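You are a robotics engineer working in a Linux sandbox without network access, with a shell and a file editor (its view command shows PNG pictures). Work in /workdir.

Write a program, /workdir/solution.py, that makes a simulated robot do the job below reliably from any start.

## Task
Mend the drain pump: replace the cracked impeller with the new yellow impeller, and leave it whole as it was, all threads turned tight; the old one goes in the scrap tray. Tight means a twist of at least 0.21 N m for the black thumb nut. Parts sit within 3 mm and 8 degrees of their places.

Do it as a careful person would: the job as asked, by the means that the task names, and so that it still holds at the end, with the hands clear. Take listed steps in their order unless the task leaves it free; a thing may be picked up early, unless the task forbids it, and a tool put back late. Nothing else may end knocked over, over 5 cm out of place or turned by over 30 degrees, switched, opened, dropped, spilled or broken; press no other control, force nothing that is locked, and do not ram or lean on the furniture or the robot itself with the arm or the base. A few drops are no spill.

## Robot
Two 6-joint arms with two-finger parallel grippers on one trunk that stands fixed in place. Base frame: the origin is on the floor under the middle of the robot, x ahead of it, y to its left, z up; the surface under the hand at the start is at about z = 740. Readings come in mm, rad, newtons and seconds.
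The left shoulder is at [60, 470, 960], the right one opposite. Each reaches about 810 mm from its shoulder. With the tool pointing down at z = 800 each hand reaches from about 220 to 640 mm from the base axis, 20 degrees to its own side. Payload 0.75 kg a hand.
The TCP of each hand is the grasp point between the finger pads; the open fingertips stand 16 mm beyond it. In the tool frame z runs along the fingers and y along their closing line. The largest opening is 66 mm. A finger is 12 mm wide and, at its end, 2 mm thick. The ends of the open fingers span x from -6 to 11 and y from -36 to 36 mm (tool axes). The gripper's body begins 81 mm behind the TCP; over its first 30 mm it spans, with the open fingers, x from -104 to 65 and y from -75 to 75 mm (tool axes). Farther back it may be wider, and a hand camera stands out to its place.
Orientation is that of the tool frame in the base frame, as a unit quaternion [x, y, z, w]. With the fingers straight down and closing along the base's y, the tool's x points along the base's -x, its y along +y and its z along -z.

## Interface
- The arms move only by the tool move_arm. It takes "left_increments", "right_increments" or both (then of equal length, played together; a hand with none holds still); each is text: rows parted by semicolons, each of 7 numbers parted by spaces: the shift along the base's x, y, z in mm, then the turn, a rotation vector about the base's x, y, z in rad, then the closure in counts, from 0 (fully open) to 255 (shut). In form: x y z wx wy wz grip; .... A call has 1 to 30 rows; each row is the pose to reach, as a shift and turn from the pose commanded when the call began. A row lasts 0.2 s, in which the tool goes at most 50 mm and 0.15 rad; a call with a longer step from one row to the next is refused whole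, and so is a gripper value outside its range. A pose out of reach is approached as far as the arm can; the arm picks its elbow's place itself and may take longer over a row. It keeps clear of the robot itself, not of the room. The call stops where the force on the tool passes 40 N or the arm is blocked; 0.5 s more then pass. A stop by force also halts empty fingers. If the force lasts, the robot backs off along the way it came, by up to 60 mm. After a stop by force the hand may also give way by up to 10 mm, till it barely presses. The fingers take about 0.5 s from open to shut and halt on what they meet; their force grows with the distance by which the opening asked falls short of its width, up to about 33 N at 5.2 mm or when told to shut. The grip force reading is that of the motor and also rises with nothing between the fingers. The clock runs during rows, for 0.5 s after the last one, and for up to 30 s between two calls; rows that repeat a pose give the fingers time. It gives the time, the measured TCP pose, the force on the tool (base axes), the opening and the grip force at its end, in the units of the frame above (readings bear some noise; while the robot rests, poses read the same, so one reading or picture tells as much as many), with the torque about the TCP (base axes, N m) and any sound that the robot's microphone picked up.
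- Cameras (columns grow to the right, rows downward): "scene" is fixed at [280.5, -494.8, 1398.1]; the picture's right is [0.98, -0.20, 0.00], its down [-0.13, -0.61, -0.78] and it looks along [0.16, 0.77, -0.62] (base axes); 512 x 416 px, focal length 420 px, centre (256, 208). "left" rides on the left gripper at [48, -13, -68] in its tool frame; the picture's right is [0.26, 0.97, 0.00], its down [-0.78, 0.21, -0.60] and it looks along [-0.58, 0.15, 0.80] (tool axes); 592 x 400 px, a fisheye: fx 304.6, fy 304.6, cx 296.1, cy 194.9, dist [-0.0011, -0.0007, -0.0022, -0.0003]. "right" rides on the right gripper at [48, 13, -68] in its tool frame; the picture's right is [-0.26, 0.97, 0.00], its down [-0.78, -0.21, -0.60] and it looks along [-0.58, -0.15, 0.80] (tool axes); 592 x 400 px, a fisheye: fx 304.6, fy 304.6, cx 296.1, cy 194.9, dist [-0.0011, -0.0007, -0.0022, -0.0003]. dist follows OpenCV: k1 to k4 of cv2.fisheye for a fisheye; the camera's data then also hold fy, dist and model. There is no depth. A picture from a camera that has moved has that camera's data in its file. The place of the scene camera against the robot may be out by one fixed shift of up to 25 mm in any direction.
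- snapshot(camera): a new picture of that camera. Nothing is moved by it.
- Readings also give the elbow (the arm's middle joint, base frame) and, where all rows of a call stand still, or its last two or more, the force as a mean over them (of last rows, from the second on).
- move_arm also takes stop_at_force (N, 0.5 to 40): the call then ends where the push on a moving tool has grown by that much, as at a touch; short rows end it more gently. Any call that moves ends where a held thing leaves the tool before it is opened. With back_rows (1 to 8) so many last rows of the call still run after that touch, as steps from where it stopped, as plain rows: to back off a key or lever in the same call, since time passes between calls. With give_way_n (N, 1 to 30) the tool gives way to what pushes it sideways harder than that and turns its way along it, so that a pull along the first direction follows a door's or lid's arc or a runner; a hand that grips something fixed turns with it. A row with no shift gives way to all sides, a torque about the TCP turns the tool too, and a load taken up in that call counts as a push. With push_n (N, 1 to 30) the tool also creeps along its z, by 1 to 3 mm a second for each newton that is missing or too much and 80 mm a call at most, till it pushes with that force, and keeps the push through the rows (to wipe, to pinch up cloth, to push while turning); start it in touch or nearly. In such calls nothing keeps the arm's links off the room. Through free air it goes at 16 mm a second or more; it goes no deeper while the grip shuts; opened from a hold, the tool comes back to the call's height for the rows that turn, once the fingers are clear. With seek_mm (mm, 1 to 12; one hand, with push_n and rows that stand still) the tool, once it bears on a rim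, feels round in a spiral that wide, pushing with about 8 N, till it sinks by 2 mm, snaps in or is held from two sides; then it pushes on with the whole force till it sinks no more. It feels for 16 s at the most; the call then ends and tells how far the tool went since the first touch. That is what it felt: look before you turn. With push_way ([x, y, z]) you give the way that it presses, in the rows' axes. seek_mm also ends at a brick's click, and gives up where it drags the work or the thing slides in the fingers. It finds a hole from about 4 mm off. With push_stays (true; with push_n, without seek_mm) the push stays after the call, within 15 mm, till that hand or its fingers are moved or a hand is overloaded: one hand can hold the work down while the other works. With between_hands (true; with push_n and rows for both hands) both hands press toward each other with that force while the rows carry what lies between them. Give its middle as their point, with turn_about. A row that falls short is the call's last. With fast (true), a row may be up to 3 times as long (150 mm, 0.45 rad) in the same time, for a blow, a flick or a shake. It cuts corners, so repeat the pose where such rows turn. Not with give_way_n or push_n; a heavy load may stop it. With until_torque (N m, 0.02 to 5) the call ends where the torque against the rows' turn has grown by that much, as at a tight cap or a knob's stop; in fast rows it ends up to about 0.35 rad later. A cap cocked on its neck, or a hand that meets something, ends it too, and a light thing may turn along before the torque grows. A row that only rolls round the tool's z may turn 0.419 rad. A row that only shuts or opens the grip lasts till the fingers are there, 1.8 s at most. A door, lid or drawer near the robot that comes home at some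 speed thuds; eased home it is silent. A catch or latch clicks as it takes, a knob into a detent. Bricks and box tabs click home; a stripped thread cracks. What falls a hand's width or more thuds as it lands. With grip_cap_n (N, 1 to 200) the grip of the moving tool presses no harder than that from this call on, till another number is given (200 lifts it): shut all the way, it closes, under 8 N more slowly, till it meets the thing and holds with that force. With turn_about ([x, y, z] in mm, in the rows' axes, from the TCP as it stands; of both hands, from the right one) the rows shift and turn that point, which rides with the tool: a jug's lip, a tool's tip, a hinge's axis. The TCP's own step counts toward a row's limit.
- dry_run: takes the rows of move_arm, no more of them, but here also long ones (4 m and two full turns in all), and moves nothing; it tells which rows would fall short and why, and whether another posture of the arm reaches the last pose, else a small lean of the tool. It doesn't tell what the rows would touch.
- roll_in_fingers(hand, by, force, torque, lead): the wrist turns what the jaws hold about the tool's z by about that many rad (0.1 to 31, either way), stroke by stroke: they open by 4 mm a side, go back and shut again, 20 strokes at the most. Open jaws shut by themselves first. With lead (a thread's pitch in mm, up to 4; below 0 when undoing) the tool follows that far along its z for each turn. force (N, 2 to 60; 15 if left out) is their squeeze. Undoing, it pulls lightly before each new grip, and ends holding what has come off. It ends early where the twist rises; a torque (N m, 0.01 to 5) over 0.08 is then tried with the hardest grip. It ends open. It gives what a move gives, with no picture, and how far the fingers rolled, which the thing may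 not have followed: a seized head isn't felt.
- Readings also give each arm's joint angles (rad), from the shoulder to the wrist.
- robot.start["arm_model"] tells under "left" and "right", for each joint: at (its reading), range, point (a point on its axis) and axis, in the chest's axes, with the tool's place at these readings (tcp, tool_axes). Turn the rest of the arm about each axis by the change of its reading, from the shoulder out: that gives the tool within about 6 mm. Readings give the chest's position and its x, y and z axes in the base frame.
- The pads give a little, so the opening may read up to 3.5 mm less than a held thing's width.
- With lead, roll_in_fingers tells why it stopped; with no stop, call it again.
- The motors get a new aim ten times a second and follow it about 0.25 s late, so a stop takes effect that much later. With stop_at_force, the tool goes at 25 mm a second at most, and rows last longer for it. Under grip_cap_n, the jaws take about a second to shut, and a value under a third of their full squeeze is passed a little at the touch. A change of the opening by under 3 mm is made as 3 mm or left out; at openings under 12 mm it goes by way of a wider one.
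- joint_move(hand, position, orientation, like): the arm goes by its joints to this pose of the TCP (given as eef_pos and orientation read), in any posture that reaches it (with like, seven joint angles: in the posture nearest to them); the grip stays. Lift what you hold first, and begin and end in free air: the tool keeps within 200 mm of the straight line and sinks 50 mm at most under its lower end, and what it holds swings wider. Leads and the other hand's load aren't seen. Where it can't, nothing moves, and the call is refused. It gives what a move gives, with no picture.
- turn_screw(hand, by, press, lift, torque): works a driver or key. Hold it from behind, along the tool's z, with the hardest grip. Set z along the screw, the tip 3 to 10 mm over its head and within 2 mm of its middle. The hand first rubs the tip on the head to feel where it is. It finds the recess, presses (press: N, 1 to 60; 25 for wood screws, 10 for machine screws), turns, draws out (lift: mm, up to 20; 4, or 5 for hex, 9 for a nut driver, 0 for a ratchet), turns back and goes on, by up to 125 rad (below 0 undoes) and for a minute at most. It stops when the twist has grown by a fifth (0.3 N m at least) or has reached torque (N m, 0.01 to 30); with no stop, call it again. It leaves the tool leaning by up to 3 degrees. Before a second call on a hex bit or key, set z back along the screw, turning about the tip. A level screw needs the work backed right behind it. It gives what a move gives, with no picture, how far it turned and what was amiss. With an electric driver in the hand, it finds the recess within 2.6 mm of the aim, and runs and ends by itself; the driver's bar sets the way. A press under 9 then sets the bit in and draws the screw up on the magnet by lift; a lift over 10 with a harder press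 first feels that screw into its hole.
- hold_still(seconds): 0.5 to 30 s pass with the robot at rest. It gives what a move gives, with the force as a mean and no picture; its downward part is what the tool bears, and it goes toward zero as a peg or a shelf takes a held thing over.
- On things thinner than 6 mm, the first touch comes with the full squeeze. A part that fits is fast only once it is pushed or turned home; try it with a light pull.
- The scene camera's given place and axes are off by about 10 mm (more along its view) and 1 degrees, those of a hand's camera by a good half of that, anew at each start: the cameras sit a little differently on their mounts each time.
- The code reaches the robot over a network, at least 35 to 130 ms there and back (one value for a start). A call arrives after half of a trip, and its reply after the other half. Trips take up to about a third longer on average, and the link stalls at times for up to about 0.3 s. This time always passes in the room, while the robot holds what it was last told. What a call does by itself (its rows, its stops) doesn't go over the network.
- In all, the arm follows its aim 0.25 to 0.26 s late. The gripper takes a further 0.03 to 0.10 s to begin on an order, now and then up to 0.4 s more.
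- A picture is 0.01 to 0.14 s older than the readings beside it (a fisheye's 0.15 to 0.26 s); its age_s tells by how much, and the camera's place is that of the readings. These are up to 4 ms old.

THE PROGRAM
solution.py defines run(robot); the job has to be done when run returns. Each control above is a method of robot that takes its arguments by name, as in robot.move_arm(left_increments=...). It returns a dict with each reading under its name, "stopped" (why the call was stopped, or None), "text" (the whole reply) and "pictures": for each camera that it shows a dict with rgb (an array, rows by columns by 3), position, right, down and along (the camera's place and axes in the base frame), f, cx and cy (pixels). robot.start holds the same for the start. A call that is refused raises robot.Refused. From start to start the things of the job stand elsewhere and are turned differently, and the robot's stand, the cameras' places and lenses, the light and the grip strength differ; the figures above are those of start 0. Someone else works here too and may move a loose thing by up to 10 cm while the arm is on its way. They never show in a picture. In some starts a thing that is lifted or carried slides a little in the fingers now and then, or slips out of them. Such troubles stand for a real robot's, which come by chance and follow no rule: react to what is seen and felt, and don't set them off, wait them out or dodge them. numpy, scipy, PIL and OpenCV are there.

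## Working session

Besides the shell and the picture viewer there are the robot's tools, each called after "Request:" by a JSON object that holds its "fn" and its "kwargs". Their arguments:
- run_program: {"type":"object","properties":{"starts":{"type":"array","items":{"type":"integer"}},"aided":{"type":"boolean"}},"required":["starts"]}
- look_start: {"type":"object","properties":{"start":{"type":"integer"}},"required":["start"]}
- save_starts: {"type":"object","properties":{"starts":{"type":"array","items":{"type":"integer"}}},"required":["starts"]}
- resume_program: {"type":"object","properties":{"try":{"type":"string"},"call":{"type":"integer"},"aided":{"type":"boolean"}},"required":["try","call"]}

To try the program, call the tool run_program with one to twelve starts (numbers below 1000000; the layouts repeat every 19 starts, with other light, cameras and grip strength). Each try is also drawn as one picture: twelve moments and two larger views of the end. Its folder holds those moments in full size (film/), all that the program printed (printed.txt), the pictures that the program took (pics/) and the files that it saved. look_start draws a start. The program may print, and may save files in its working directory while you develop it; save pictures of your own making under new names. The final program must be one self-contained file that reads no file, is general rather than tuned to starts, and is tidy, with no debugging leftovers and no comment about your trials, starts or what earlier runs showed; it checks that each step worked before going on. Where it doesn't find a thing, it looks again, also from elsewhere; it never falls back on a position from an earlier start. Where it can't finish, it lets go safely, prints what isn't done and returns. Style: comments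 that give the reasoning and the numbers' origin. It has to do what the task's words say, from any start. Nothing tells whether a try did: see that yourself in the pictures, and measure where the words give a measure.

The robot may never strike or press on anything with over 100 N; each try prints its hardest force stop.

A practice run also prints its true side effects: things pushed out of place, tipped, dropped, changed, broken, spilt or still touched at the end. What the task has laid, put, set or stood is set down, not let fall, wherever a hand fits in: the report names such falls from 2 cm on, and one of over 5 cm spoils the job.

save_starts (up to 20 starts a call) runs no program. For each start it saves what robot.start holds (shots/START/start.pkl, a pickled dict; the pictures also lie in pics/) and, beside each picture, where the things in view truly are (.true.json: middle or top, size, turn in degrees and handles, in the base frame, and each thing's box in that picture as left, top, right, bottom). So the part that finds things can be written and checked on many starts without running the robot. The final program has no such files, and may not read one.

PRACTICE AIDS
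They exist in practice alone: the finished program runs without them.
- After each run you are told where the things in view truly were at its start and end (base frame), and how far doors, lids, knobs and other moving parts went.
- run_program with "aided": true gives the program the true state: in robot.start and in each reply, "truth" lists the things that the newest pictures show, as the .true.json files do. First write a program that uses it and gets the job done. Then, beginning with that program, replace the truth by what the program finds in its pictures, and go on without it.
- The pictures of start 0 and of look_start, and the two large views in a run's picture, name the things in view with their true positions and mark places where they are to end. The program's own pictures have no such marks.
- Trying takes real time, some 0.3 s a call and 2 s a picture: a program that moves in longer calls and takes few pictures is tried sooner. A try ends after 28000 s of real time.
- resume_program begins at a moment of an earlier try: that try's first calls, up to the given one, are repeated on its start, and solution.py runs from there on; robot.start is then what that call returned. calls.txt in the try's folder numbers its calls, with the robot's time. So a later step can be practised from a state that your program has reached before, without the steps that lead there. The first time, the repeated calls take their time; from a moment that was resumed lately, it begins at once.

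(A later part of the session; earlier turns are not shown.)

```bash
cd /workdir/dev && cat src/30_models.py src/40_vision.py
```

```text
# ----------------------------------------------------------------------------- the things
# The sizes are measured in the hand cameras' pictures, by fitting each shape's outline to views from several sides.
# A thing's origin is the middle of its underside. The housing and the impellers have theirs on the shaft's axis.

BENCH_Z = 740.0                         # as the robot's description gives it
STAND = [box(-100, 177, -600, 600, BENCH_Z, 832, 'finger')]        # the robot's own, as far as dry_run keeps off it
STUDS = [(-12.0, 54.0), (-12.0, -54.0)]
FLANGE_Z, IMPELLER_Z, NUT_Z = 78.0, 82.0, 108.0                    # the seats of housing, impeller and nuts
SHAFT_TOP, STUD_TOP = 97.5, 122.0

# Board and its screws, motor and its cheeks, flange, studs, seal, boss and shaft.
PUMP = [
    box(-60, 60, -85, 85, 0, 11.3, 'wood'),
    *[cylinder(x, y, 4.1, 12.3, 12.8, 'steel') for x in (-48, 48) for y in (-73, 73)],
    box(-44, -15, -23, 23, 25, 58, 'orange', False),
    box(-20, 30, -26, 26, 20, 60, 'black', False),
    cylinder(0, 0, 17, 55, 74, 'black', False),
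    *[box(-28, 42, s * 27, s * 44, 10, 55, 'wood', False) for s in (-1, 1)],
    prism([(x, s * y) for x, y in ((-32.8, 20.1), (-22.5, 60.9), (-18.1, 63.8), (-2.1, 63.6), (32.5, 20.1))
           for s in (-1, 1)], 72.7, FLANGE_Z, 'black'),
    *[cylinder(x, y, 2.8, FLANGE_Z, STUD_TOP, 'steel', False) for x, y in STUDS],
    cylinder(0, 0, 28.45, FLANGE_Z, 78.85, 'seal'),
    lathed(0, 0, [(24.3, FLANGE_Z), (24.3, 80.45), (23.3, 81.45)], 'black'),
    cylinder(0, 0, 2.8, 81, SHAFT_TOP, 'black', False),
]

# Bowl, inlet with its bore, outlet, and the two ears for the studs with their ribs.
HOUSING = [
    cylinder(0, 0, 29, 0, 30.4, 'white'),
    cylinder(0, 0, 15.1, 25, 56.3, 'white'),
    cylinder(0, 0, 12, 55, 56.32, 'bore', False),
    Solid([(x, y, z) for x in (20, 61.6) for y, z in ring(0, 14.4, 9.5, 16)], 'white'),
    *[cylinder(x, y, 8.5, 0, 30, 'white') for x, y in STUDS],
    *[prism([(x * t + d * 1.8, y * t + d * np.sign(y) * 0.4) for t in (0.4, 0.95) for d in (-1, 1)], 0, 30.1, 'white')
      for x, y in STUDS],
]

# Collar, knurled head, and the brass insert with its hole.
NUT = [
    cylinder(0, 0, 7.5, 0, 7.2, 'brass', False),
    cylinder(0, 0, 13.4, 7.1, 17, 'black'),
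    cylinder(0, 0, 4.76, 16, 17.02, 'brass'),
    cylinder(0, 0, 2.6, -0.02, 17.04, 'hole', False),
]

# Floor, walls and rounded corners.
TRAY_FLOOR = 4.0
TRAY = [
    box(-60, 60, -50, 50, 0, TRAY_FLOOR, 'red', False),
    *[box(s * 62, s * 65, -47, 47, 0, 30, 'red') for s in (-1, 1)],
    *[box(-57, 57, s * 52, s * 55, 0, 30, 'red') for s in (-1, 1)],
    *[prism(np.array([(65, 47), (62.7, 52.7), (57, 55), (57, 50), (60, 47)]) * [a, b], 0, 30, 'red')
      for a in (-1, 1) for b in (-1, 1)],
]


def leaflet(y0, y1):
    """The leaflet's sheet, leaning back from its foot on the y axis."""
    return [Solid([(0.6 * z + d, y, z) for z in (0, 290) for d in (0, 3) for y in (y0, y1)], 'print')]


def impeller(paint):
    """Disc, hub and four vanes."""
    return [cylinder(0, 0, 20.35, 0, 2.6, paint), lathed(0, 0, [(7.3, 1), (7.3, 25), (5.3, 28.6)], paint),
            box(-19.9, 19.9, -1.37, 1.37, 1, 13.4, paint), box(-1.37, 1.37, -19.9, 19.9, 1, 13.4, paint)]


def finger(side):
    """One finger in tool axes with the jaws shut: the wedge, the bulge behind it and the root."""
    wedge = [(8.28, 0.2, 16.05), (-1.38, -0.08, 15.52), (8.28, 1.68, 16.05), (-1.38, 1.68, 15.02),
             (19.87, 6.0, -39.83), (19.45, 26.26, -39.83), (-21.78, 5.65, -40.27), (-18.78, 26.26, -40.24)]
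    bulge = [(x, y - slope * (z + 52), z) for y, slope in ((7.2, 0.107), (26.5, 0.3))
             for x, z in ring(20.3, -50.4, 8.5, 16)]
    root = [(x, y, z) for x in (-23, 19) for y, z in ((6, -40), (21, -40), (8, -60), (27, -60), (9, -75), (27, -75))]
    return [Solid(np.array(points) * [1, side, 1], 'finger', points is wedge) for points in (wedge, bulge, root)]


FINGERS = {side: finger(side) for side in (-1, 1)}


def fingers(opening):
    return [s for side in (-1, 1) for s in moved(FINGERS[side], pose([0, side * opening / 2, 0]))]


# The rest of the hand, as the other hand's camera shows it: rail, body and wrist, the box on its bracket, the fisheye.
GRIPPER = [box(-20, 20, -75, 75, -97, -72, 'finger'), box(-40, 35, -38, 38, -235, -97, 'finger'),
           Solid([(x, y, z) for x, z in ((-40, -113), (-99, -93), (-109, -117), (-75, -135), (-40, -131))
                  for y in (-24, 24)], 'finger'),
           Solid([(x, y, z) for x, z in ((20, -79), (44, -70), (58, -66), (67, -79), (53, -90), (20, -87))
                  for y in (-25, 25)], 'finger')]
PAD = np.array([0, 0, 11.0])            # where the pads bear, in tool axes

# A round place to hold a part by: the point between the pads, its axis, the width read in the grip and the opening on
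# the way in. A part is fitted by its first hold; the others serve when it has fallen over.
Hold = namedtuple('Hold', 'point axis width opening')
NUT_HOLDS = [Hold((0, 0, 11), UP, 26.4, 42)]
IMPELLER_HOLDS = [Hold((0, 0, 20.5), UP, 13.6, 34), Hold((0, 0, 2), UP, 39.5, 56)]
HOUSING_HOLDS = [Hold((0, 0, 41), UP, 29, 48), Hold((48, 0, 14.4), (1, 0, 0), 18, 36),
                 *[Hold((x, y, 15), UP, 16, 32) for x, y in STUDS]]
# ----------------------------------------------------------------------------- measuring in pictures

UNSEEN = 0.7                            # mismatch of a hidden point: between a right colour's and a wrong one's


class Picture:
    def __init__(self, data):
        self.f = np.array([data['f'], data.get('fy', data['f'])])
        self.centre = np.array([data['cx'], data['cy']])
        self.dist = data.get('dist')
        self.given = pose(data['position'], squared_up(np.column_stack([data['right'], data['down'], data['along']])))
        self.colours = data['rgb'].astype(np.float32) @ CHANNELS.T
        self.size = np.array(self.colours.shape[1::-1])
        # The blue bench fills much of every picture: its brightness stands for the exposure.
        y = self.colours[..., 0]
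        bench = (self.colours[..., 1] < -0.04 * y) & (y > 70) & (y < 225)
        self.bench = np.median(self.colours[bench], axis=0) if bench.sum() > 500 else np.array(PAINT['bench'])

    def bend(self, angle):
        k, a2 = self.dist, angle * angle
        return 1 + a2 * (k[0] + a2 * (k[1] + a2 * (k[2] + a2 * k[3])))

    def project(self, P):
        """Pixels of points given in the camera's frame."""
        if self.dist is None:
            return self.centre + self.f * P[..., :2] / np.maximum(P[..., 2:], 1.0)
        r = np.hypot(P[..., 0], P[..., 1]) + 1e-12
        angle = np.minimum(np.arctan2(r, P[..., 2]), 1.6)       # the lens formula holds no farther out
        return self.centre + self.f * P[..., :2] * (angle * self.bend(angle) / r)[..., None]

    def rays(self, uv):
        xy = (np.asarray(uv, float) - self.centre) / self.f
        if self.dist is None:
            return unit(np.concatenate([xy, np.ones_like(xy[..., :1])], -1))
        d = np.linalg.norm(xy, axis=-1, keepdims=True) + 1e-12
        angle = d / self.bend(d / self.bend(d))
        return np.concatenate([xy / d * np.sin(angle), np.cos(angle)], -1)

    def inside(self, uv, margin):
        ok = ((uv > margin) & (uv < self.size - 1 - margin)).all(-1)
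        if self.dist is not None:                               # a fisheye's corners are black
            ok &= np.linalg.norm(uv - self.centre, axis=-1) < 305 - margin
        return ok

    def covered(self, solids, counted=lambda solid: True):
        """Mask of the pixels that show one of the counted solids, or nothing at all, with 4 px to spare."""
        grid = np.stack(np.meshgrid(np.arange(2, self.size[0], 4), np.arange(2, self.size[1], 4)), -1)
        flat = grid.reshape(-1, 2)
        mask = np.array([*map(counted, solids), False])[cast(solids, self.rays(flat))[1]] | ~self.inside(flat, 0)
        mask = cv2.dilate(mask.reshape(grid.shape[:2]).astype(np.uint8), np.ones((3, 3), np.uint8))
        return cv2.resize(mask, self.size.tolist(), interpolation=cv2.INTER_NEAREST) > 0

    def painted(self, paint):
        """Mask of the pixels that are nearer to this paint than to any other of the scene's main ones."""
        def hue(c, level):
            y = c[..., :1]
            return np.concatenate([c[..., 1:] * [1, 2] / (y + 25), 0.4 * np.log((y + 10) / (level + 10))], -1)

        names = ['bench', 'black', 'white', 'yellow', 'red', 'wood', 'orange']
        marks = hue(np.array([PAINT[name] for name in names]), PAINT['bench'][0])
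        marks[0] = hue(self.bench, self.bench[0])
        seen = hue(cv2.GaussianBlur(self.colours, (0, 0), 1), self.bench[0])
        return (seen @ marks.T - (marks ** 2).sum(1) / 2).argmax(-1) == names.index(paint)


def sample(image, uv):
    out = cv2.remap(image, uv.astype(np.float32), None, cv2.INTER_LINEAR, borderMode=cv2.BORDER_REPLICATE)
    return out.reshape(uv.shape[:-1] + (-1,))


def tones(colours, bench):
    """Warmth and lightness against the bench's colour, each clipped so that shading counts little."""
    y = colours[..., 0]
    warmth, blue = colours[..., 1] / (y + 25), max(0.08, -bench[1] / (bench[0] + 25))
    warmth = np.where(warmth < 0, warmth * 0.25 / blue, warmth)     # some cameras show the bench nearly grey
    return np.stack([np.clip((warmth - 0.1) / 0.3, -1, 1),
                     np.clip(np.log((y + 10) / (bench[0] + 10)) / 0.7, -1, 0.6)], -1).astype(np.float32)


class View:
    """A body in one picture. place(x) gives its pose in the camera's frame for the unknowns x.

    The other solids, given in the camera's frame, may hide it or lie behind it; what the
    blind ones cover is not looked at.
    """

    def __init__(self, picture, body, place, others=(), blind=()):
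        self.picture, self.body, self.place = picture, body, place
        self.others, self.blind, self.blurred = list(others), list(blind), []

    def outline(self, x):
        """Every 4 px along the body's visible outline: point, pixel, outward normal and step in colour."""
        pic, T = self.picture, self.place(x)
        body, rows = moved(self.body, T), [np.zeros((0, 10))]
        for k, solid in enumerate(body):
            front = solid.planes[:, 3] > 0
            edges = solid.edges[front[solid.edges[:, 2]] != front[solid.edges[:, 3]]]
            if not solid.traced or not len(edges):
                continue
            a, b = solid.points[edges[:, 0]], solid.points[edges[:, 1]]
            length = np.linalg.norm(pic.project(a) - pic.project(b), axis=1).clip(1e-6, 800)
            ends = np.cumsum(length)
            at = np.arange(2, ends[-1], 4)
            i = np.searchsorted(ends, at)
            t = ((ends[i] - at) / length[i])[:, None]
            out = unit(np.cross(a[i], b[i]))
            out *= -np.sign(out @ solid.middle)[:, None]
            rows.append(np.column_stack([a[i] * t + b[i] * (1 - t), unit(b[i] - a[i]), out, np.full(len(i), k)]))
        rows = np.vstack(rows)
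        P, along, out, own = rows[:, :3], rows[:, 3:6], rows[:, 6:9], rows[:, 9]
        uv = pic.project(P)
        normal = unit(pic.project(P + 0.1 * along) - uv)[:, ::-1] * [1, -1]
        normal *= np.sign(((pic.project(P + 0.1 * out) - uv) * normal).sum(1))[:, None]
        # An edge is of use where nothing hides it and each side keeps its colour for 2 px.
        solids = body + self.others + self.blind
        depth, which = cast(solids, pic.rays(np.vstack([uv + d * normal for d in (-2, -0.7, 0.7, 2.5)])))
        depth, which = depth.reshape(4, -1), which.reshape(4, -1)
        colour = paints(solids)[which]
        step = colour[1] - colour[2]
        ok = (which[1] == own) & (colour[0] == colour[1]).all(1) & (colour[2] == colour[3]).all(1)
        ok &= (np.linalg.norm(step, axis=1) > 35) & (depth[2] > np.linalg.norm(P, axis=1) - 3) & pic.inside(uv, 5)
        return apply(inv(T), P[ok]), uv[ok], normal[ok], step[ok]

    def edges(self, x, reach):
        """The outline's points with the pixels where the picture has that step, and how clear it is (0 to 1)."""
        P, uv, normal, step = self.outline(x)
        if not len(P):
            return P, uv, normal, np.zeros(0)
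        s = np.arange(-reach - 1, reach + 1.01, 0.5)
        line, along = uv[:, None] + s[:, None] * normal[:, None], normal[:, None, ::-1] * [1, -1]
        profile = sum(sample(self.picture.colours, line + d * along) for d in (-1, 0, 1)) / 3
        weight = step * [0.5, 1, 1]                             # shadows change brightness more than hue
        value = np.einsum('nsc,nc->ns', profile, weight / (weight * step).sum(1, keepdims=True))
        drop, s = value[:, :-4] - value[:, 4:], s[2:-2]
        peak = (drop[:, 1:-1] >= drop[:, :-2]) & (drop[:, 1:-1] > drop[:, 2:])
        i = np.where(peak, drop[:, 1:-1] * (1 - 0.5 * (s[1:-1] / reach) ** 2), -1).argmax(1) + 1
        n = np.arange(len(i))
        a, b, c = drop[n, i - 1], drop[n, i], drop[n, i + 1]
        found = peak[n, i - 1] & (b > 0.1)
        shift = np.where(found, s[i] + 0.25 * (a - c) / np.minimum(a - 2 * b + c, -1e-6), 0)
        return P, uv + shift[:, None] * normal, normal, np.where(found, np.minimum(b / 0.3, 1), 0)

    def patch(self, x, count, rim=12):
        """Points on the body and on a rim around it, with the tones expected there."""
        pic, T = self.picture, self.place(x)
        body = moved(self.body, T)
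        uv = pic.project(np.vstack([s.points for s in body]))
        rim = min(rim, 0.2 * np.ptp(uv, axis=0).max())
        low, high = np.maximum(uv.min(0) - rim, 0), np.minimum(uv.max(0) + rim, pic.size)
        if (high - low).min() < 6:
            return None
        d = np.sqrt(np.prod(high - low) / count)
        grid = np.stack(np.meshgrid(np.arange(low[0], high[0], d), np.arange(low[1], high[1], d)), -1)
        rays, solids = pic.rays(grid.reshape(-1, 2)), body + self.others
        depth, which = cast(solids, rays)
        own = (which >= 0) & (which < len(body))
        if own.sum() < 10:
            return None
        kernel = np.ones((2 * int(np.ceil(rim / d)) + 1,) * 2, np.uint8)
        keep = cv2.dilate(own.reshape(grid.shape[:2]).astype(np.uint8), kernel).ravel() > 0
        P = rays * np.where(own, depth, np.median(depth[own]))[:, None]
        return apply(inv(T), P[keep]), tones(paints(solids)[which[keep]], PAINT['bench'])

    def mismatch(self, patch, trials, blur):
        """How badly a patch fits the picture, blurred by 1 to 4 px, for each trial of the unknowns."""
        pic = self.picture
        if patch is None:
            return np.full(len(trials), UNSEEN)
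        if not self.blurred:
            seen = np.dstack([tones(pic.colours, pic.bench), pic.covered(self.blind).astype(np.float32)])
            self.blurred = [cv2.GaussianBlur(seen, (0, 0), k) for k in (1, 2, 3, 4)]
        uv = pic.project(np.stack([apply(self.place(x), patch[0]) for x in trials]))
        got = sample(self.blurred[blur - 1], uv)
        unseen = np.maximum(got[..., 2], ~pic.inside(uv, 0))
        return ((1 - unseen) * np.minimum(((got[..., :2] - patch[1]) ** 2).sum(-1), 2) + UNSEEN * unseen).mean(1)


def search(views, x, root, rounds=7, count=200, points=700):
    """Coarse match of coloured areas by the cross-entropy method; root is a square root of x's covariance."""
    # However many unknowns there are, a pose has six directions: search along those only.
    place = views[0].place
    effect = np.column_stack([gap(place(x + d / 100), place(x)) * [1, 1, 1, 50, 50, 50] for d in root.T])
    basis = root @ np.linalg.svd(effect, full_matrices=False)[2].T
    rng, mean, cov = np.random.default_rng(0), np.zeros(basis.shape[1]), np.eye(basis.shape[1])
    for k in range(rounds):
        if k % 2 == 0:
            patches = [view.patch(x + basis @ mean, points) for view in views]
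        z = rng.multivariate_normal(mean, cov, count * (3 if k == 0 else 1))
        z[0] = mean
        cost = np.mean([view.mismatch(patch, x + z @ basis.T, max(1, 4 - k)) for view, patch in zip(views, patches)], 0)
        cost += 0.002 * (z ** 2).sum(1)
        best = z[np.argsort(cost)[:16]]
        mean = best[:5].mean(0)
        cov = (best - mean).T @ (best - mean) / len(best) + 0.1 * cov
    return x + basis @ mean, cost.min()


class Fit:
    """Moves the unknowns from start till the views' outlines lie on the pictures' edges.

    mean and root give what was known before. The result is x with its covariance, the
    number of outline points that matched within a pixel, and their share of all.
    """

    def __init__(self, views, start, mean, root, reaches):
        z, eye = np.linalg.solve(root, start - mean), np.eye(len(mean))
        for reach in reaches:
            found = [(view, *view.edges(mean + root @ z, reach)) for view in views]

            def misses(z):
                return np.concatenate([((view.picture.project(apply(view.place(mean + root @ z), P)) - uv) * n).sum(1)
                                       for view, P, uv, n, _ in found])

            clear, miss = np.concatenate([f[-1] for f in found]), misses(z)
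            J = np.column_stack([(misses(z + d / 1000) - miss) * 1000 for d in eye])
            step = 0 * z
            for scale in reach / np.array([2, 3, 4, 5]):        # outliers count less and less
                w = clear / (1 + ((miss + J @ step) / max(scale, 0.5)) ** 2) / max(1.0, reach / 2) ** 2
                information = J.T @ (J * w[:, None]) + eye
                step = -np.linalg.solve(information, J.T @ (w * miss) + z)
            z = z + step
        # Close up, the shapes' own error of some 0.3 mm shows, as at the lobes of a nut.
        blur = np.concatenate([0.3 * view.picture.f[0] / np.linalg.norm(apply(view.place(mean + root @ z), P), axis=1)
                               for view, P, *_ in found])
        matched = (clear > 0) & (np.abs(miss + J @ step) < np.hypot(1, blur))
        self.x, self.cov = mean + root @ z, root @ np.linalg.inv(information) @ root.T
        self.count, self.share = matched.sum(), matched.sum() / max(1, len(matched))
        self.surprise = np.linalg.norm(z)


class Belief:
    """One Gaussian over named groups of unknowns, so that a picture of one thing corrects the others too."""

    def __init__(self):
        self.mean, self.cov, self.slots = np.zeros(0), np.zeros((0, 0)), {}

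    def __getitem__(self, name):
        return self.mean[self.slots[name]]

    def forget(self, name, sigma, keep=0.0):
        """Lets a group fall back toward zero with this spread; keep is the part that stays."""
        if name not in self.slots:
            self.slots[name] = len(self.mean) + np.arange(len(sigma))
            self.mean, self.cov = np.pad(self.mean, (0, len(sigma))), np.pad(self.cov, (0, len(sigma)))
        i = self.slots[name]
        self.mean[i] *= keep
        self.cov[i] *= keep
        self.cov[:, i] *= keep
        self.cov[i, i] += (1 - keep ** 2) * np.square(sigma)

    def loosen(self, name, sigma):
        self.cov[self.slots[name], self.slots[name]] += np.square(sigma)

    def part(self, names):
        """Numbers, mean and square root of the covariance of these groups."""
        i = np.concatenate([self.slots[name] for name in names])
        return i, self.mean[i], np.linalg.cholesky(self.cov[np.ix_(i, i)])

    def absorb(self, i, fit):
        before = self.cov[np.ix_(i, i)]
        gain = np.linalg.solve(before, self.cov[i]).T
        self.mean += gain @ (fit.x - self.mean[i])
        self.cov += gain @ (fit.cov - before) @ gain.T
        self.cov = (self.cov + self.cov.T) / 2
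```

```bash
cd /workdir/dev && cat harness.py h2.py e12.py e26.py off.py t35.py; ls /workdir /workdir/runs | tail -40
```

```text
# development only: logs calls, saves overlays and checkpoints
import pickle, os, sys, time
np.set_printoptions(precision=2, suppress=True, linewidth=200)
_LOG=open('log.txt','w')
def log(*a): print(*a,file=_LOG,flush=True)
class Spy:
    def __init__(s,robot,n=0): s._r=robot; s.start=robot.start; s.Refused=robot.Refused; s.n=n; s.truth=robot.start.get('truth'); s.clock=0
    def __getattr__(s,name):
        f=getattr(s._r,name)
        def call(**kw):
            s.n+=1; r=f(**kw)
            s.clock=r.get('clock',s.clock)
            if r.get('truth'): s.truth=r['truth']
            if name=='snapshot':
                s.last=r['pictures'][kw['camera']]; return r
            if name=='hold_still': return r
            extra=[l for l in r['text'].split('\n') if not l.startswith(('left_','right_','chest','clock','left joints allow','right joints allow','truth'))]
            side=kw.get('hand') or ('right' if 'right_increments' in kw else 'left')
            o={k:v for k,v in kw.items() if 'increments' not in k}
            if name!='dry_run': log(f"  #{s.n} {s.clock:.1f} {name} {side[0]} {o or ''} p{r[side+'_eef_pos']} w{r[side+'_gripper_width']} g{r[side+'_grasp_force']} F{r[side+'_force']} T{r[side+'_torque']}",r['stopped'] or '',extra or '')
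            return r
        return call
_Pinit=Picture.__init__
def _pi(self,data): _Pinit(self,data); self.data=data; self.n=SPY.n if 'SPY' in globals() else 0
Picture.__init__=_pi
_Finit=Fit.__init__
_cnt=[0]
def overlay(view,x,sc=2):
    pic=view.picture; im=cv2.resize(((pic.data['rgb']/255)**0.75*255).astype(np.uint8),None,fx=sc,fy=sc,interpolation=cv2.INTER_CUBIC)
    P,uv,n,w=view.edges(x,2); q=pic.project(apply(view.place(x),P)); r=((q-uv)*n).sum(1)
    for a,b,c in zip(q,w,r): cv2.circle(im,tuple(np.round(((a+.5)*sc-.5)*8).astype(int)),8,(255,0,0) if b==0 else (0,255,0) if abs(c)<1 else (255,0,255),-1,cv2.LINE_AA,3)
    return im[:,:,::-1]
def _fi(self,views,start,mean,root,reaches,*a,**k):
    _Finit(self,views,start,mean,root,reaches,*a,**k); _cnt[0]+=1
    os.makedirs('fit',exist_ok=True); name='fit/%04d_%03d'%(views[-1].picture.n,_cnt[0])
    if os.environ.get('NOFIT')!='1':
        cv2.imwrite(name+'.jpg',overlay(views[-1],self.x),[1,88])
    self.name=name; self.T=views[-1].place(self.x)
    log(f'    {name} share {self.share:.2f} n {self.count} surprise {self.surprise:.1f}')
Fit.__init__=_fi
_meas=World.measure
def _m(self,arm,picture,thing,*a,**k):
    before=inv(arm.tool)@thing.pose
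    fit=_meas(self,arm,picture,thing,*a,**k)
    after=inv(arm.tool)@thing.pose
    if fit is not None and not hasattr(fit,'logged'):
        fit.logged=1; g=gap(after,before)
        log('    meas',thing.name,'change',g[:3],np.degrees(g[3:]),'at',thing.pose[:3,3],np.degrees(rotvec(thing.pose)),*(['in hand',after[:3,3],np.degrees(rotvec(after[:3,:3]@DOWN))] if thing.on is arm else []))
        os.makedirs('obs',exist_ok=True)
        pickle.dump(dict(pic=picture.data,thing=thing.name,eye=arm.eye,width=arm.width,q=arm.q,tool=arm.tool,held=arm.held and arm.held.name,
            poses={t.name:inv(arm.tool@arm.eye)@t.pose for t in self.placed()},seated=[t.name for t in self.things if t.seated]),open('obs/'+fit.name[4:]+'.pkl','wb'))
    elif fit is None: log('    meas',thing.name,'FAILED')
    return fit
World.measure=_m
class _P(pickle.Pickler):
    def persistent_id(s,o):
        if isinstance(o,Spy): return 'robot'
        if isinstance(o,type) and globals().get(o.__name__) is o and o.__module__==Spy.__module__: return 'cls:'+o.__name__
class _U(pickle.Unpickler):
    def persistent_load(s,p): return SPY if p=='robot' else globals()[p[4:]]
    def find_class(s,m,n):
        return globals()[n] if n in globals() and isinstance(globals()[n],type) else super().find_class(m,n)
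def checkpoint(w,tag):
    log(f'== checkpoint {tag} call {SPY.n} t {SPY.clock}')
    try:
        with open(f'ck_{tag}.pkl','wb') as f: _P(f).dump((SPY.n,w))
    except Exception as e: log('checkpoint failed',e)
def restore(path):
    n,w=_U(open(path,'rb')).load(); SPY.n=n; return w
def spy(robot):
    global SPY
    SPY=Spy(robot); return SPY
def say(arm,tag,T=None):
    g=gap(arm.tool,T if T is not None else pose(R=DOWN)); log(tag,'tool' if T is None else 'miss',g[:3],np.degrees(g[3:]),'bias',arm.bias*1000)
def tr(name=''): return [(t['name'][:9],t['centre'],t['yaw'],t['tilt']) for t in (SPY.truth or []) if name in t['name'] and 'tilt' in t and 'leaf' not in t['name']]
def _wrap(cls,name,after=None):
    f=getattr(cls,name)
    def g(self,*a,**k):
        d=' '.join(x.name if isinstance(x,Thing) else x.side if isinstance(x,Arm) else '%.1f'%x if isinstance(x,(int,float)) else '' for x in a)
        n0=SPY.n
        try: r=f(self,*a,**k)
        except Trouble as e:
            if not hasattr(e,'seen'): e.seen=1; log(f'! #{SPY.n} {SPY.clock:.0f}s in {name} {d}: {e}')
            raise
        log(f'> #{SPY.n} ({SPY.n-n0}) {name} {d} ->',r if isinstance(r,(bool,np.bool_)) else '',after(self,*a,**k) if after else '')
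        return r
    setattr(cls,name,g)
def _miss(a,T,point=(0,0,0),*x,**k): T=a.eased(T,point); return (apply(T,point)-apply(a.tool,point)).round(1)
_wrap(Arm,'settle',_miss); _wrap(Arm,'slide',lambda a,*x,**k:(a.force,a.tool[:3,3].round(1)))
_wrap(Arm,'calibrate',lambda a:gap(a.eye,a.mount)[:3].round(1))
def _th(w,arm,pic,t): return (t.pose[:3,3].round(1),round(np.degrees(yaw_of(t.pose))),tr(t.name.split()[-1])) if t.known else tr(t.name.split()[-1])
_wrap(World,'find',_th)
def _lk(w,arm):
    t=arm.held
    if t: return (t.name,'local',t.local[:3,3].round(1),np.degrees(rotvec(t.local[:3,:3]@DOWN)).round(0),'rel',(inv(w.pump.pose@w.seats[t])@t.pose)[:3,3].round(1),tr(t.name.split()[-1])) 
    return ''
_wrap(World,'look',_lk)
for n in ('pick','put_down','lower','grip','travel','stow','seek'): _wrap(Handling,n)
_wrap(Handling,'inspect',lambda w,t,g:(g.round(),t.known and (t.place.round(),round(np.degrees(tilt_of(t.pose)))),tr(t.name.split()[-1])))
_wrap(Job,'gauge',lambda w,t:round(w.height(t),1))
for n in ('put_on','take_off','regrip_nut'): _wrap(Job,n)
_tn=Job.turn_nut
def _t(self,nut,angle): _tn(self,nut,angle); log('  turn %.2f tz %.2f w %.1f h %.2f'%(angle,self.left.torque[2],self.left.width,self.height(nut)))
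Job.turn_nut=_t
def go_on(job,first=0,last=99):
    for k,(name,part,step) in enumerate(job.steps()):
        if not first<=k<=last: continue
        checkpoint(job,str(k)); log('=== step',k,name)
        if not job.attempt(part,step): print('NOT DONE',name); return False
    return True
_pl=Arm.play
def _p(self,aims,grip=None):
    try: _pl(self,aims,grip)
    finally: log('      lead',gap(self.chain.forward(aims[-1])[0],self.read)[:3].round(1),'dq',((aims[-1]-self.q)*1000).round(0))
Arm.play=_p
def _keep(name):
    f=getattr(World,name)
    def g(self,arm,picture,thing):
        if not getattr(picture,'kept',None)==thing.name:
            picture.kept=thing.name; os.makedirs('finds',exist_ok=True)
            saved=[a.reply for a in self.arms]
            for a in self.arms: a.reply=None
            with open('finds/%04d_%s.pkl'%(SPY.n,thing.name.replace(' ','_')),'wb') as fh: _P(fh).dump((self,arm,picture.data,thing,SPY.truth))
            for a,r in zip(self.arms,saved): a.reply=r
        return f(self,arm,picture,thing)
    setattr(World,name,g)
_keep('find'); _keep('refind'); _wrap(World,'refind',_th)
_last={}
def _watch(r):
    tcps=[np.array(r[s+'_eef_pos']) for s in ('left','right')] if 'left_eef_pos' in r else None
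    if tcps is None: return
    for t in r.get('truth') or []:
        if 'tilt' not in t or 'nut' in t['name']: continue
        c=np.array(t['centre']); near=min(np.linalg.norm(c-p) for p in tcps)<70
        o=_last.get(t['name'])
        if o and not o[3] and not near and (np.linalg.norm(c-o[0])>4 or abs(wrap(t['yaw']-o[1],360))>5): log('~ #%d moved'%SPY.n,t['name'],o[0],o[1],'->',c,t['yaw'],t['tilt'],'since',o[4])
        _last[t['name']]=(c,t['yaw'],t['tilt'],near,SPY.n)
_tk=Arm.take
def _take(self,reply):
    if 'SPY' in globals(): _watch(reply)
    return _tk(self,reply)
Arm.take=_take

_pg=Handling.plan_grasp
def _g(self,arm,thing,*a):
    t0=time.time(); c,h,G=_pg(self,arm,thing,*a)
    if G is not None: log('> plan',arm.side,'cost %.1f'%c,'hold',[x is h for x in thing.holds].index(True),'lean %.0f'%np.degrees(tilt_of(G@pose(R=DOWN))),'inhand %.0f'%np.degrees(tilt_of(inv(G)@thing.pose@pose(R=DOWN))),arm.joints_for(G).round(1),'%.1fs'%(time.time()-t0))
    return c,h,G
Handling.plan_grasp=_g
_idf=World.identify
def _i(self,shots,thing,guess):
    os.makedirs('ids',exist_ok=True); saved=[a.reply for a in self.arms]
    for a in self.arms: a.reply=None
    with open('ids/%04d.pkl'%SPY.n,'wb') as fh: _P(fh).dump((self,[(s.picture.data,*s[1:]) for s in shots],thing,guess,SPY.truth))
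    for a,r in zip(self.arms,saved): a.reply=r
    return _idf(self,shots,thing,guess)
World.identify=_i
def run(robot):
    robot=spy(robot); job=Job(robot)
    ok=go_on(job)
    if not ok: job.attempt(None,job.release)
    job.attempt(None,job.withdraw); print('done' if ok else 'FAILED',SPY.n)
def run(robot):
    os.environ['NOFIT']='1'
    robot=spy(robot); job=Job(robot); arm=job.left; out=[]
    def note(tag):
        arm.snapshot(); t=[t for t in SPY.truth if 'yellow' in t['name']]
        b=np.degrees(wrap(yaw_of(job.over_seat(job.new)),np.pi/2))
        out.append('%s %s/%.0f'%(tag,'%d t%d z%.0f'%(wrap(t[0]['yaw'],90),t[0]['tilt'],t[0]['centre'][2]) if t else '?',b))
    sl=Arm.slide; lg=Job.let_go
    def slide(self,d,*a,**k):
        if self.held is job.new and d<0 and job.height(job.new)<40 and job.height(job.new)>-5: note('pre')
        return sl(self,d,*a,**k)
    def let_go(self,p):
        if p is job.new: note('home')
        lg(self,p)
        if p is job.new: note('free')
    Arm.slide=slide; Job.let_go=let_go
    go_on(job,0,6); note('gauged'); print(' | '.join(out))
# offline helpers
import pickle,glob,sys,os,time
os.makedirs('/tmp/off',exist_ok=True); os.chdir('/tmp/off')
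for f in sorted(glob.glob('/workdir/dev/src/[0-8]*.py'))+['/workdir/dev/harness.py']: exec(open(f).read(),globals())
class FR:
    start={}; Refused=RuntimeError
SPY=Spy(FR())
def load(path): return _U(open(path,'rb')).load()
def load_old(path):
    global Hold
    keep=Hold; Hold=namedtuple('Hold','a b c')
    try: D=load(path)
    finally: Hold=keep
    job=D[0]; job.beside=np.zeros((0,2)); job.bad_spots=[]
    for t in job.things:
        k=t.name.split()[-1]; solids={'nut':NUT,'housing':HOUSING,'tray':TRAY,'pump':PUMP}.get(k) or impeller('yellow' if 'yellow' in t.name else 'brown')
        n=Thing(t.name,solids,t.belief,t.paint,t.period,{'nut':NUT_HOLDS,'housing':HOUSING_HOLDS,'impeller':IMPELLER_HOLDS}.get(k,[None]))
        for a in ('solids','holds','hold','fallen','points','middle','size'): setattr(t,a,getattr(n,a))
        if t.last_place is not None: t.last_place=np.r_[t.last_place,BENCH_Z+50]
    return D
import glob,re,sys,numpy as np
np.set_printoptions(precision=1,suppress=True,linewidth=200)
from numpy import array
Z={'yellow impeller':836.5,'nut':856.3,'pump housing':846}
rows={}
for d in sorted(sum([glob.glob('/workdir/runs/%s_start*'%a) for a in sys.argv[1:]],[])):
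    try: L=open(d+'/log.txt').read().split('\n')
    except Exception: continue
    seen=set(); last=None
    for l in L:
        m=re.search(r'meas pump change.* at \[\s*(\S+)\s+(\S+)',l)
        if m: shaft=np.array([round((float(m[1])+10)/50)*50-10,round(float(m[2])/50)*50])
        if "look left -> ('" not in l: continue
        name,_,loc,rot,_,rel,tr=eval(l.split('-> ',1)[1]); k='nut' if 'nut' in name else name
        if k not in Z or not tr or name in seen or np.hypot(*rel[:2])>6: continue
        top={'nut':14,'yellow impeller':15.5,'pump housing':44}[k]
        if not top+2<rel[2]<top+13: continue
        o=np.r_[shaft+({'nut':(-12,54 if 'first' in name else -54),'pump housing':(16.3,0)}.get(k,(0,0))),Z[k]]
        t=min((np.array(t[1])-o for t in tr),key=lambda t:np.linalg.norm(t-rel))
        if np.linalg.norm(t-rel)>15: continue
        seen.add(name); rows.setdefault(k,[]).append((d[-11:],rel-t,loc))
for k,r in rows.items():
    e=np.array([x[1] for x in r]); z=np.array([x[2] for x in r]); print(k,len(r),'belief-truth mean',e.mean(0),'sd',e.std(0),'local',z.mean(0),z.std(0),'corr z',np.corrcoef(e[:,2],z[:,2])[0,1].round(2))
    if k.startswith('y'): print('  '.join('%s x%.1f z%.1f l%.1f'%(x[0][-2:],x[1][0],x[1][2],x[2][2]) for x in r[-14:]))
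052_start54
052_start55
052_start57
052_start58
053_start200
053_start201
053_start202
053_start203
053_start204
053_start205
053_start206
053_start207
053_start208
053_start209
054_start209
054_start210
054_start211
054_start212
054_start213
054_start214
054_start215
054_start216
054_start217
054_start218
054_start219
054_start221
055_start41
055_start60
055_start61
055_start62
055_start63
055_start64
055_start65
055_start66
056_start41
056_start58
056_start61
056_start67
056_start68
056_start69
```

```bash
cd /workdir/runs && for d in 05[0-6]_start*; do echo -n "$d:$(ls $d | tr '\n' ',' | cut -c1-50) "; done | fold -w 220 | head -30; echo; grep -h "look left" 056_start69/log.txt | grep yellow | head -12 | cut -c1-300
```

```text
050_start41:calls.txt,ck_8.pkl,ck_9.pkl,film.png,finds,fit,log 051_start43:calls.txt,ck_0.pkl,ck_1.pkl,ck_10.pkl,ck_11.pkl,ck 051_start44:calls.txt,ck_0.pkl,ck_1.pkl,ck_10.pkl,ck_11.pkl,ck 051_start45:calls.txt,ck_0.pkl,
ck_1.pkl,ck_10.pkl,ck_11.pkl,ck 051_start46:calls.txt,ck_0.pkl,ck_1.pkl,ck_10.pkl,ck_11.pkl,ck 051_start47:calls.txt,ck_0.pkl,ck_1.pkl,ck_10.pkl,ck_11.pkl,ck 051_start48:calls.txt,ck_0.pkl,ck_1.pkl,ck_10.pkl,ck_11.pkl,ck
 052_start51:calls.txt,ck_0.pkl,ck_1.pkl,ck_10.pkl,ck_11.pkl,ck 052_start52:calls.txt,ck_0.pkl,ck_1.pkl,ck_10.pkl,ck_11.pkl,ck 052_start54:calls.txt,ck_0.pkl,ck_1.pkl,ck_10.pkl,ck_11.pkl,ck 052_start55:calls.txt,ck_0.pkl
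,ck_1.pkl,ck_10.pkl,ck_11.pkl,ck 052_start57:calls.txt,ck_0.pkl,ck_1.pkl,ck_10.pkl,ck_11.pkl,ck 052_start58:calls.txt,ck_0.pkl,ck_1.pkl,ck_10.pkl,ck_11.pkl,ck 053_start200:calls.txt,film.png,printed.txt,solution.py, 053_
start201:calls.txt,film.png,printed.txt,solution.py, 053_start202:calls.txt,film.png,printed.txt,solution.py, 053_start203:calls.txt,film.png,printed.txt,solution.py, 053_start204:calls.txt,film.png,printed.txt,solution.
py, 053_start205:calls.txt,film.png,printed.txt,solution.py, 053_start206:calls.txt,film.png,printed.txt,solution.py, 053_start207:calls.txt,film.png,printed.txt,solution.py, 053_start208:calls.txt,film.png,printed.txt,s
olution.py, 053_start209:calls.txt,film.png,printed.txt,solution.py, 054_start209:fit,obs, 054_start210:fit,obs, 054_start211:fit,obs, 054_start212:fit,obs, 054_start213:fit,obs, 054_start214:fit,obs, 054_start215:fit,ob
s, 054_start216:fit,obs, 054_start217:fit,obs, 054_start218:fit,obs, 054_start219:fit,obs, 054_start221:fit,obs, 055_start41:calls.txt,ck_0.pkl,ck_1.pkl,ck_2.pkl,ck_3.pkl,ck_4 055_start60:calls.txt,ck_0.pkl,ck_1.pkl,ck_2
.pkl,ck_3.pkl,ck_4 055_start61:calls.txt,ck_0.pkl,ck_1.pkl,ck_2.pkl,ck_3.pkl,ck_4 055_start62:calls.txt,ck_0.pkl,ck_1.pkl,ck_2.pkl,ck_3.pkl,ck_4 055_start63:calls.txt,ck_0.pkl,ck_1.pkl,ck_2.pkl,ck_3.pkl,ck_4 055_start64:
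calls.txt,ck_0.pkl,ck_1.pkl,ck_2.pkl,ck_3.pkl,ck_4 055_start65:calls.txt,ck_0.pkl,ck_1.pkl,ck_2.pkl,ck_3.pkl,ck_4 055_start66:calls.txt,ck_0.pkl,ck_1.pkl,ck_2.pkl,ck_3.pkl,ck_4 056_start41:calls.txt,ck_0.pkl,ck_1.pkl,ck_
2.pkl,ck_3.pkl,ck_4 056_start58:calls.txt,ck_0.pkl,ck_1.pkl,ck_2.pkl,ck_3.pkl,ck_4 056_start61:calls.txt,ck_0.pkl,ck_1.pkl,ck_2.pkl,ck_3.pkl,ck_4 056_start67:calls.txt,ck_0.pkl,ck_1.pkl,ck_2.pkl,ck_3.pkl,ck_4 056_start68
:calls.txt,ck_0.pkl,ck_1.pkl,ck_2.pkl,ck_3.pkl,ck_4 056_start69:calls.txt,ck_0.pkl,ck_1.pkl,ck_2.pkl,ck_3.pkl,ck_4 
> #204 (2) look left ->  ('cracked impeller', 'local', array([ 3.2, -0. , 28.8]), array([1., 2., 9.]), 'rel', array([-188.4, -135. ,  -34.5]), [('yellow im', [595.0, 147.0, 754.0], -94.0, 0), ('cracked i', [303.0, 15.0, 797.0], -117.0, 3)])
> #270 (2) look left ->  ('yellow impeller', 'local', array([-1.5,  0. , 29.7]), array([-18.,  -4., 126.]), 'rel', array([111.4,  -8.6, -44.2]), [('yellow im', [602.0, 142.0, 789.0], -94.0, 2), ('cracked i', [406.0, -120.0, 758.0], -147.0, 0)])
> #273 (2) look left ->  ('yellow impeller', 'local', array([-1.5,  0. , 29.8]), array([-18.,  -4., 125.]), 'rel', array([100.6, 223.6, -35.3]), [('yellow im', [590.0, 372.0, 797.0], -64.0, 5), ('cracked i', [406.0, -120.0, 758.0], -147.0, 0)])
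> #301 (2) look left ->  ('yellow impeller', 'local', array([ 1.2,  0.2, 29.2]), array([ -1.,   0., -90.]), 'rel', array([101.7, 217.7, -53.4]), [('yellow im', [593.0, 367.0, 780.0], -46.0, 1), ('cracked i', [406.0, -120.0, 758.0], -147.0, 0)])
> #304 (2) look left ->  ('yellow impeller', 'local', array([ 1.4,  0. , 28.4]), array([ -1.,   0., -90.]), 'rel', array([ 3.1, -0.9, 46. ]), [('yellow im', [491.0, 148.0, 877.0], -179.0, 0), ('cracked i', [406.0, -120.0, 758.0], -147.0, 0)])
> #307 (2) look left ->  ('yellow impeller', 'local', array([ 1.5,  0. , 28.2]), array([ -1.,   0., -90.]), 'rel', array([-0.5, -0.4, 20.7]), [('yellow im', [487.0, 149.0, 852.0], -180.0, 0), ('cracked i', [406.0, -120.0, 758.0], -147.0, 0)])
> #322 (2) look left ->  ('yellow impeller', 'local', array([ 1.7, -0.2, 28. ]), array([ -1.,   0., -91.]), 'rel', array([ 0.2,  0.2, 20.5]), [('yellow im', [487.0, 149.0, 851.0], -180.0, 1), ('cracked i', [406.0, -120.0, 758.0], -147.0, 0)])
> #336 (2) look left ->  ('yellow impeller', 'local', array([ 1.7, -0.2, 28. ]), array([ -1.,   1., -91.]), 'rel', array([ 0.9,  0.5, 20.6]), [('yellow im', [487.0, 149.0, 851.0], -180.0, 1), ('cracked i', [406.0, -120.0, 758.0], -147.0, 0)])
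> #343 (2) look left ->  ('yellow impeller', 'local', array([ 1.5, -0.1, 28. ]), array([ -1.,   1., -91.]), 'rel', array([ 96.7, 225.3, -37.8]), [('yellow im', [587.0, 374.0, 793.0], -148.0, 0), ('cracked i', [406.0, -120.0, 758.0], -147.0, 0)])
> #368 (2) look left ->  ('yellow impeller', 'local', array([ 1. ,  0. , 29.1]), array([-0., -0.,  0.]), 'rel', array([103.5, 223.1, -52.2]), [('yellow im', [595.0, 372.0, 781.0], -143.0, 0), ('cracked i', [406.0, -120.0, 758.0], -147.0, 0)])
> #371 (2) look left ->  ('yellow impeller', 'local', array([ 1.4, -0.1, 28.6]), array([-0., -0., -9.]), 'rel', array([-2.4, -3.2, 41. ]), [('yellow im', [491.0, 148.0, 872.0], -81.0, 1), ('cracked i', [406.0, -120.0, 758.0], -147.0, 0)])
> #374 (2) look left ->  ('yellow impeller', 'local', array([ 1.4, -0.1, 28.5]), array([-0., -0., -9.]), 'rel', array([-0.5,  1.6, 20.3]), [('yellow im', [493.0, 152.0, 851.0], -90.0, 1), ('cracked i', [406.0, -120.0, 758.0], -147.0, 0)])
```

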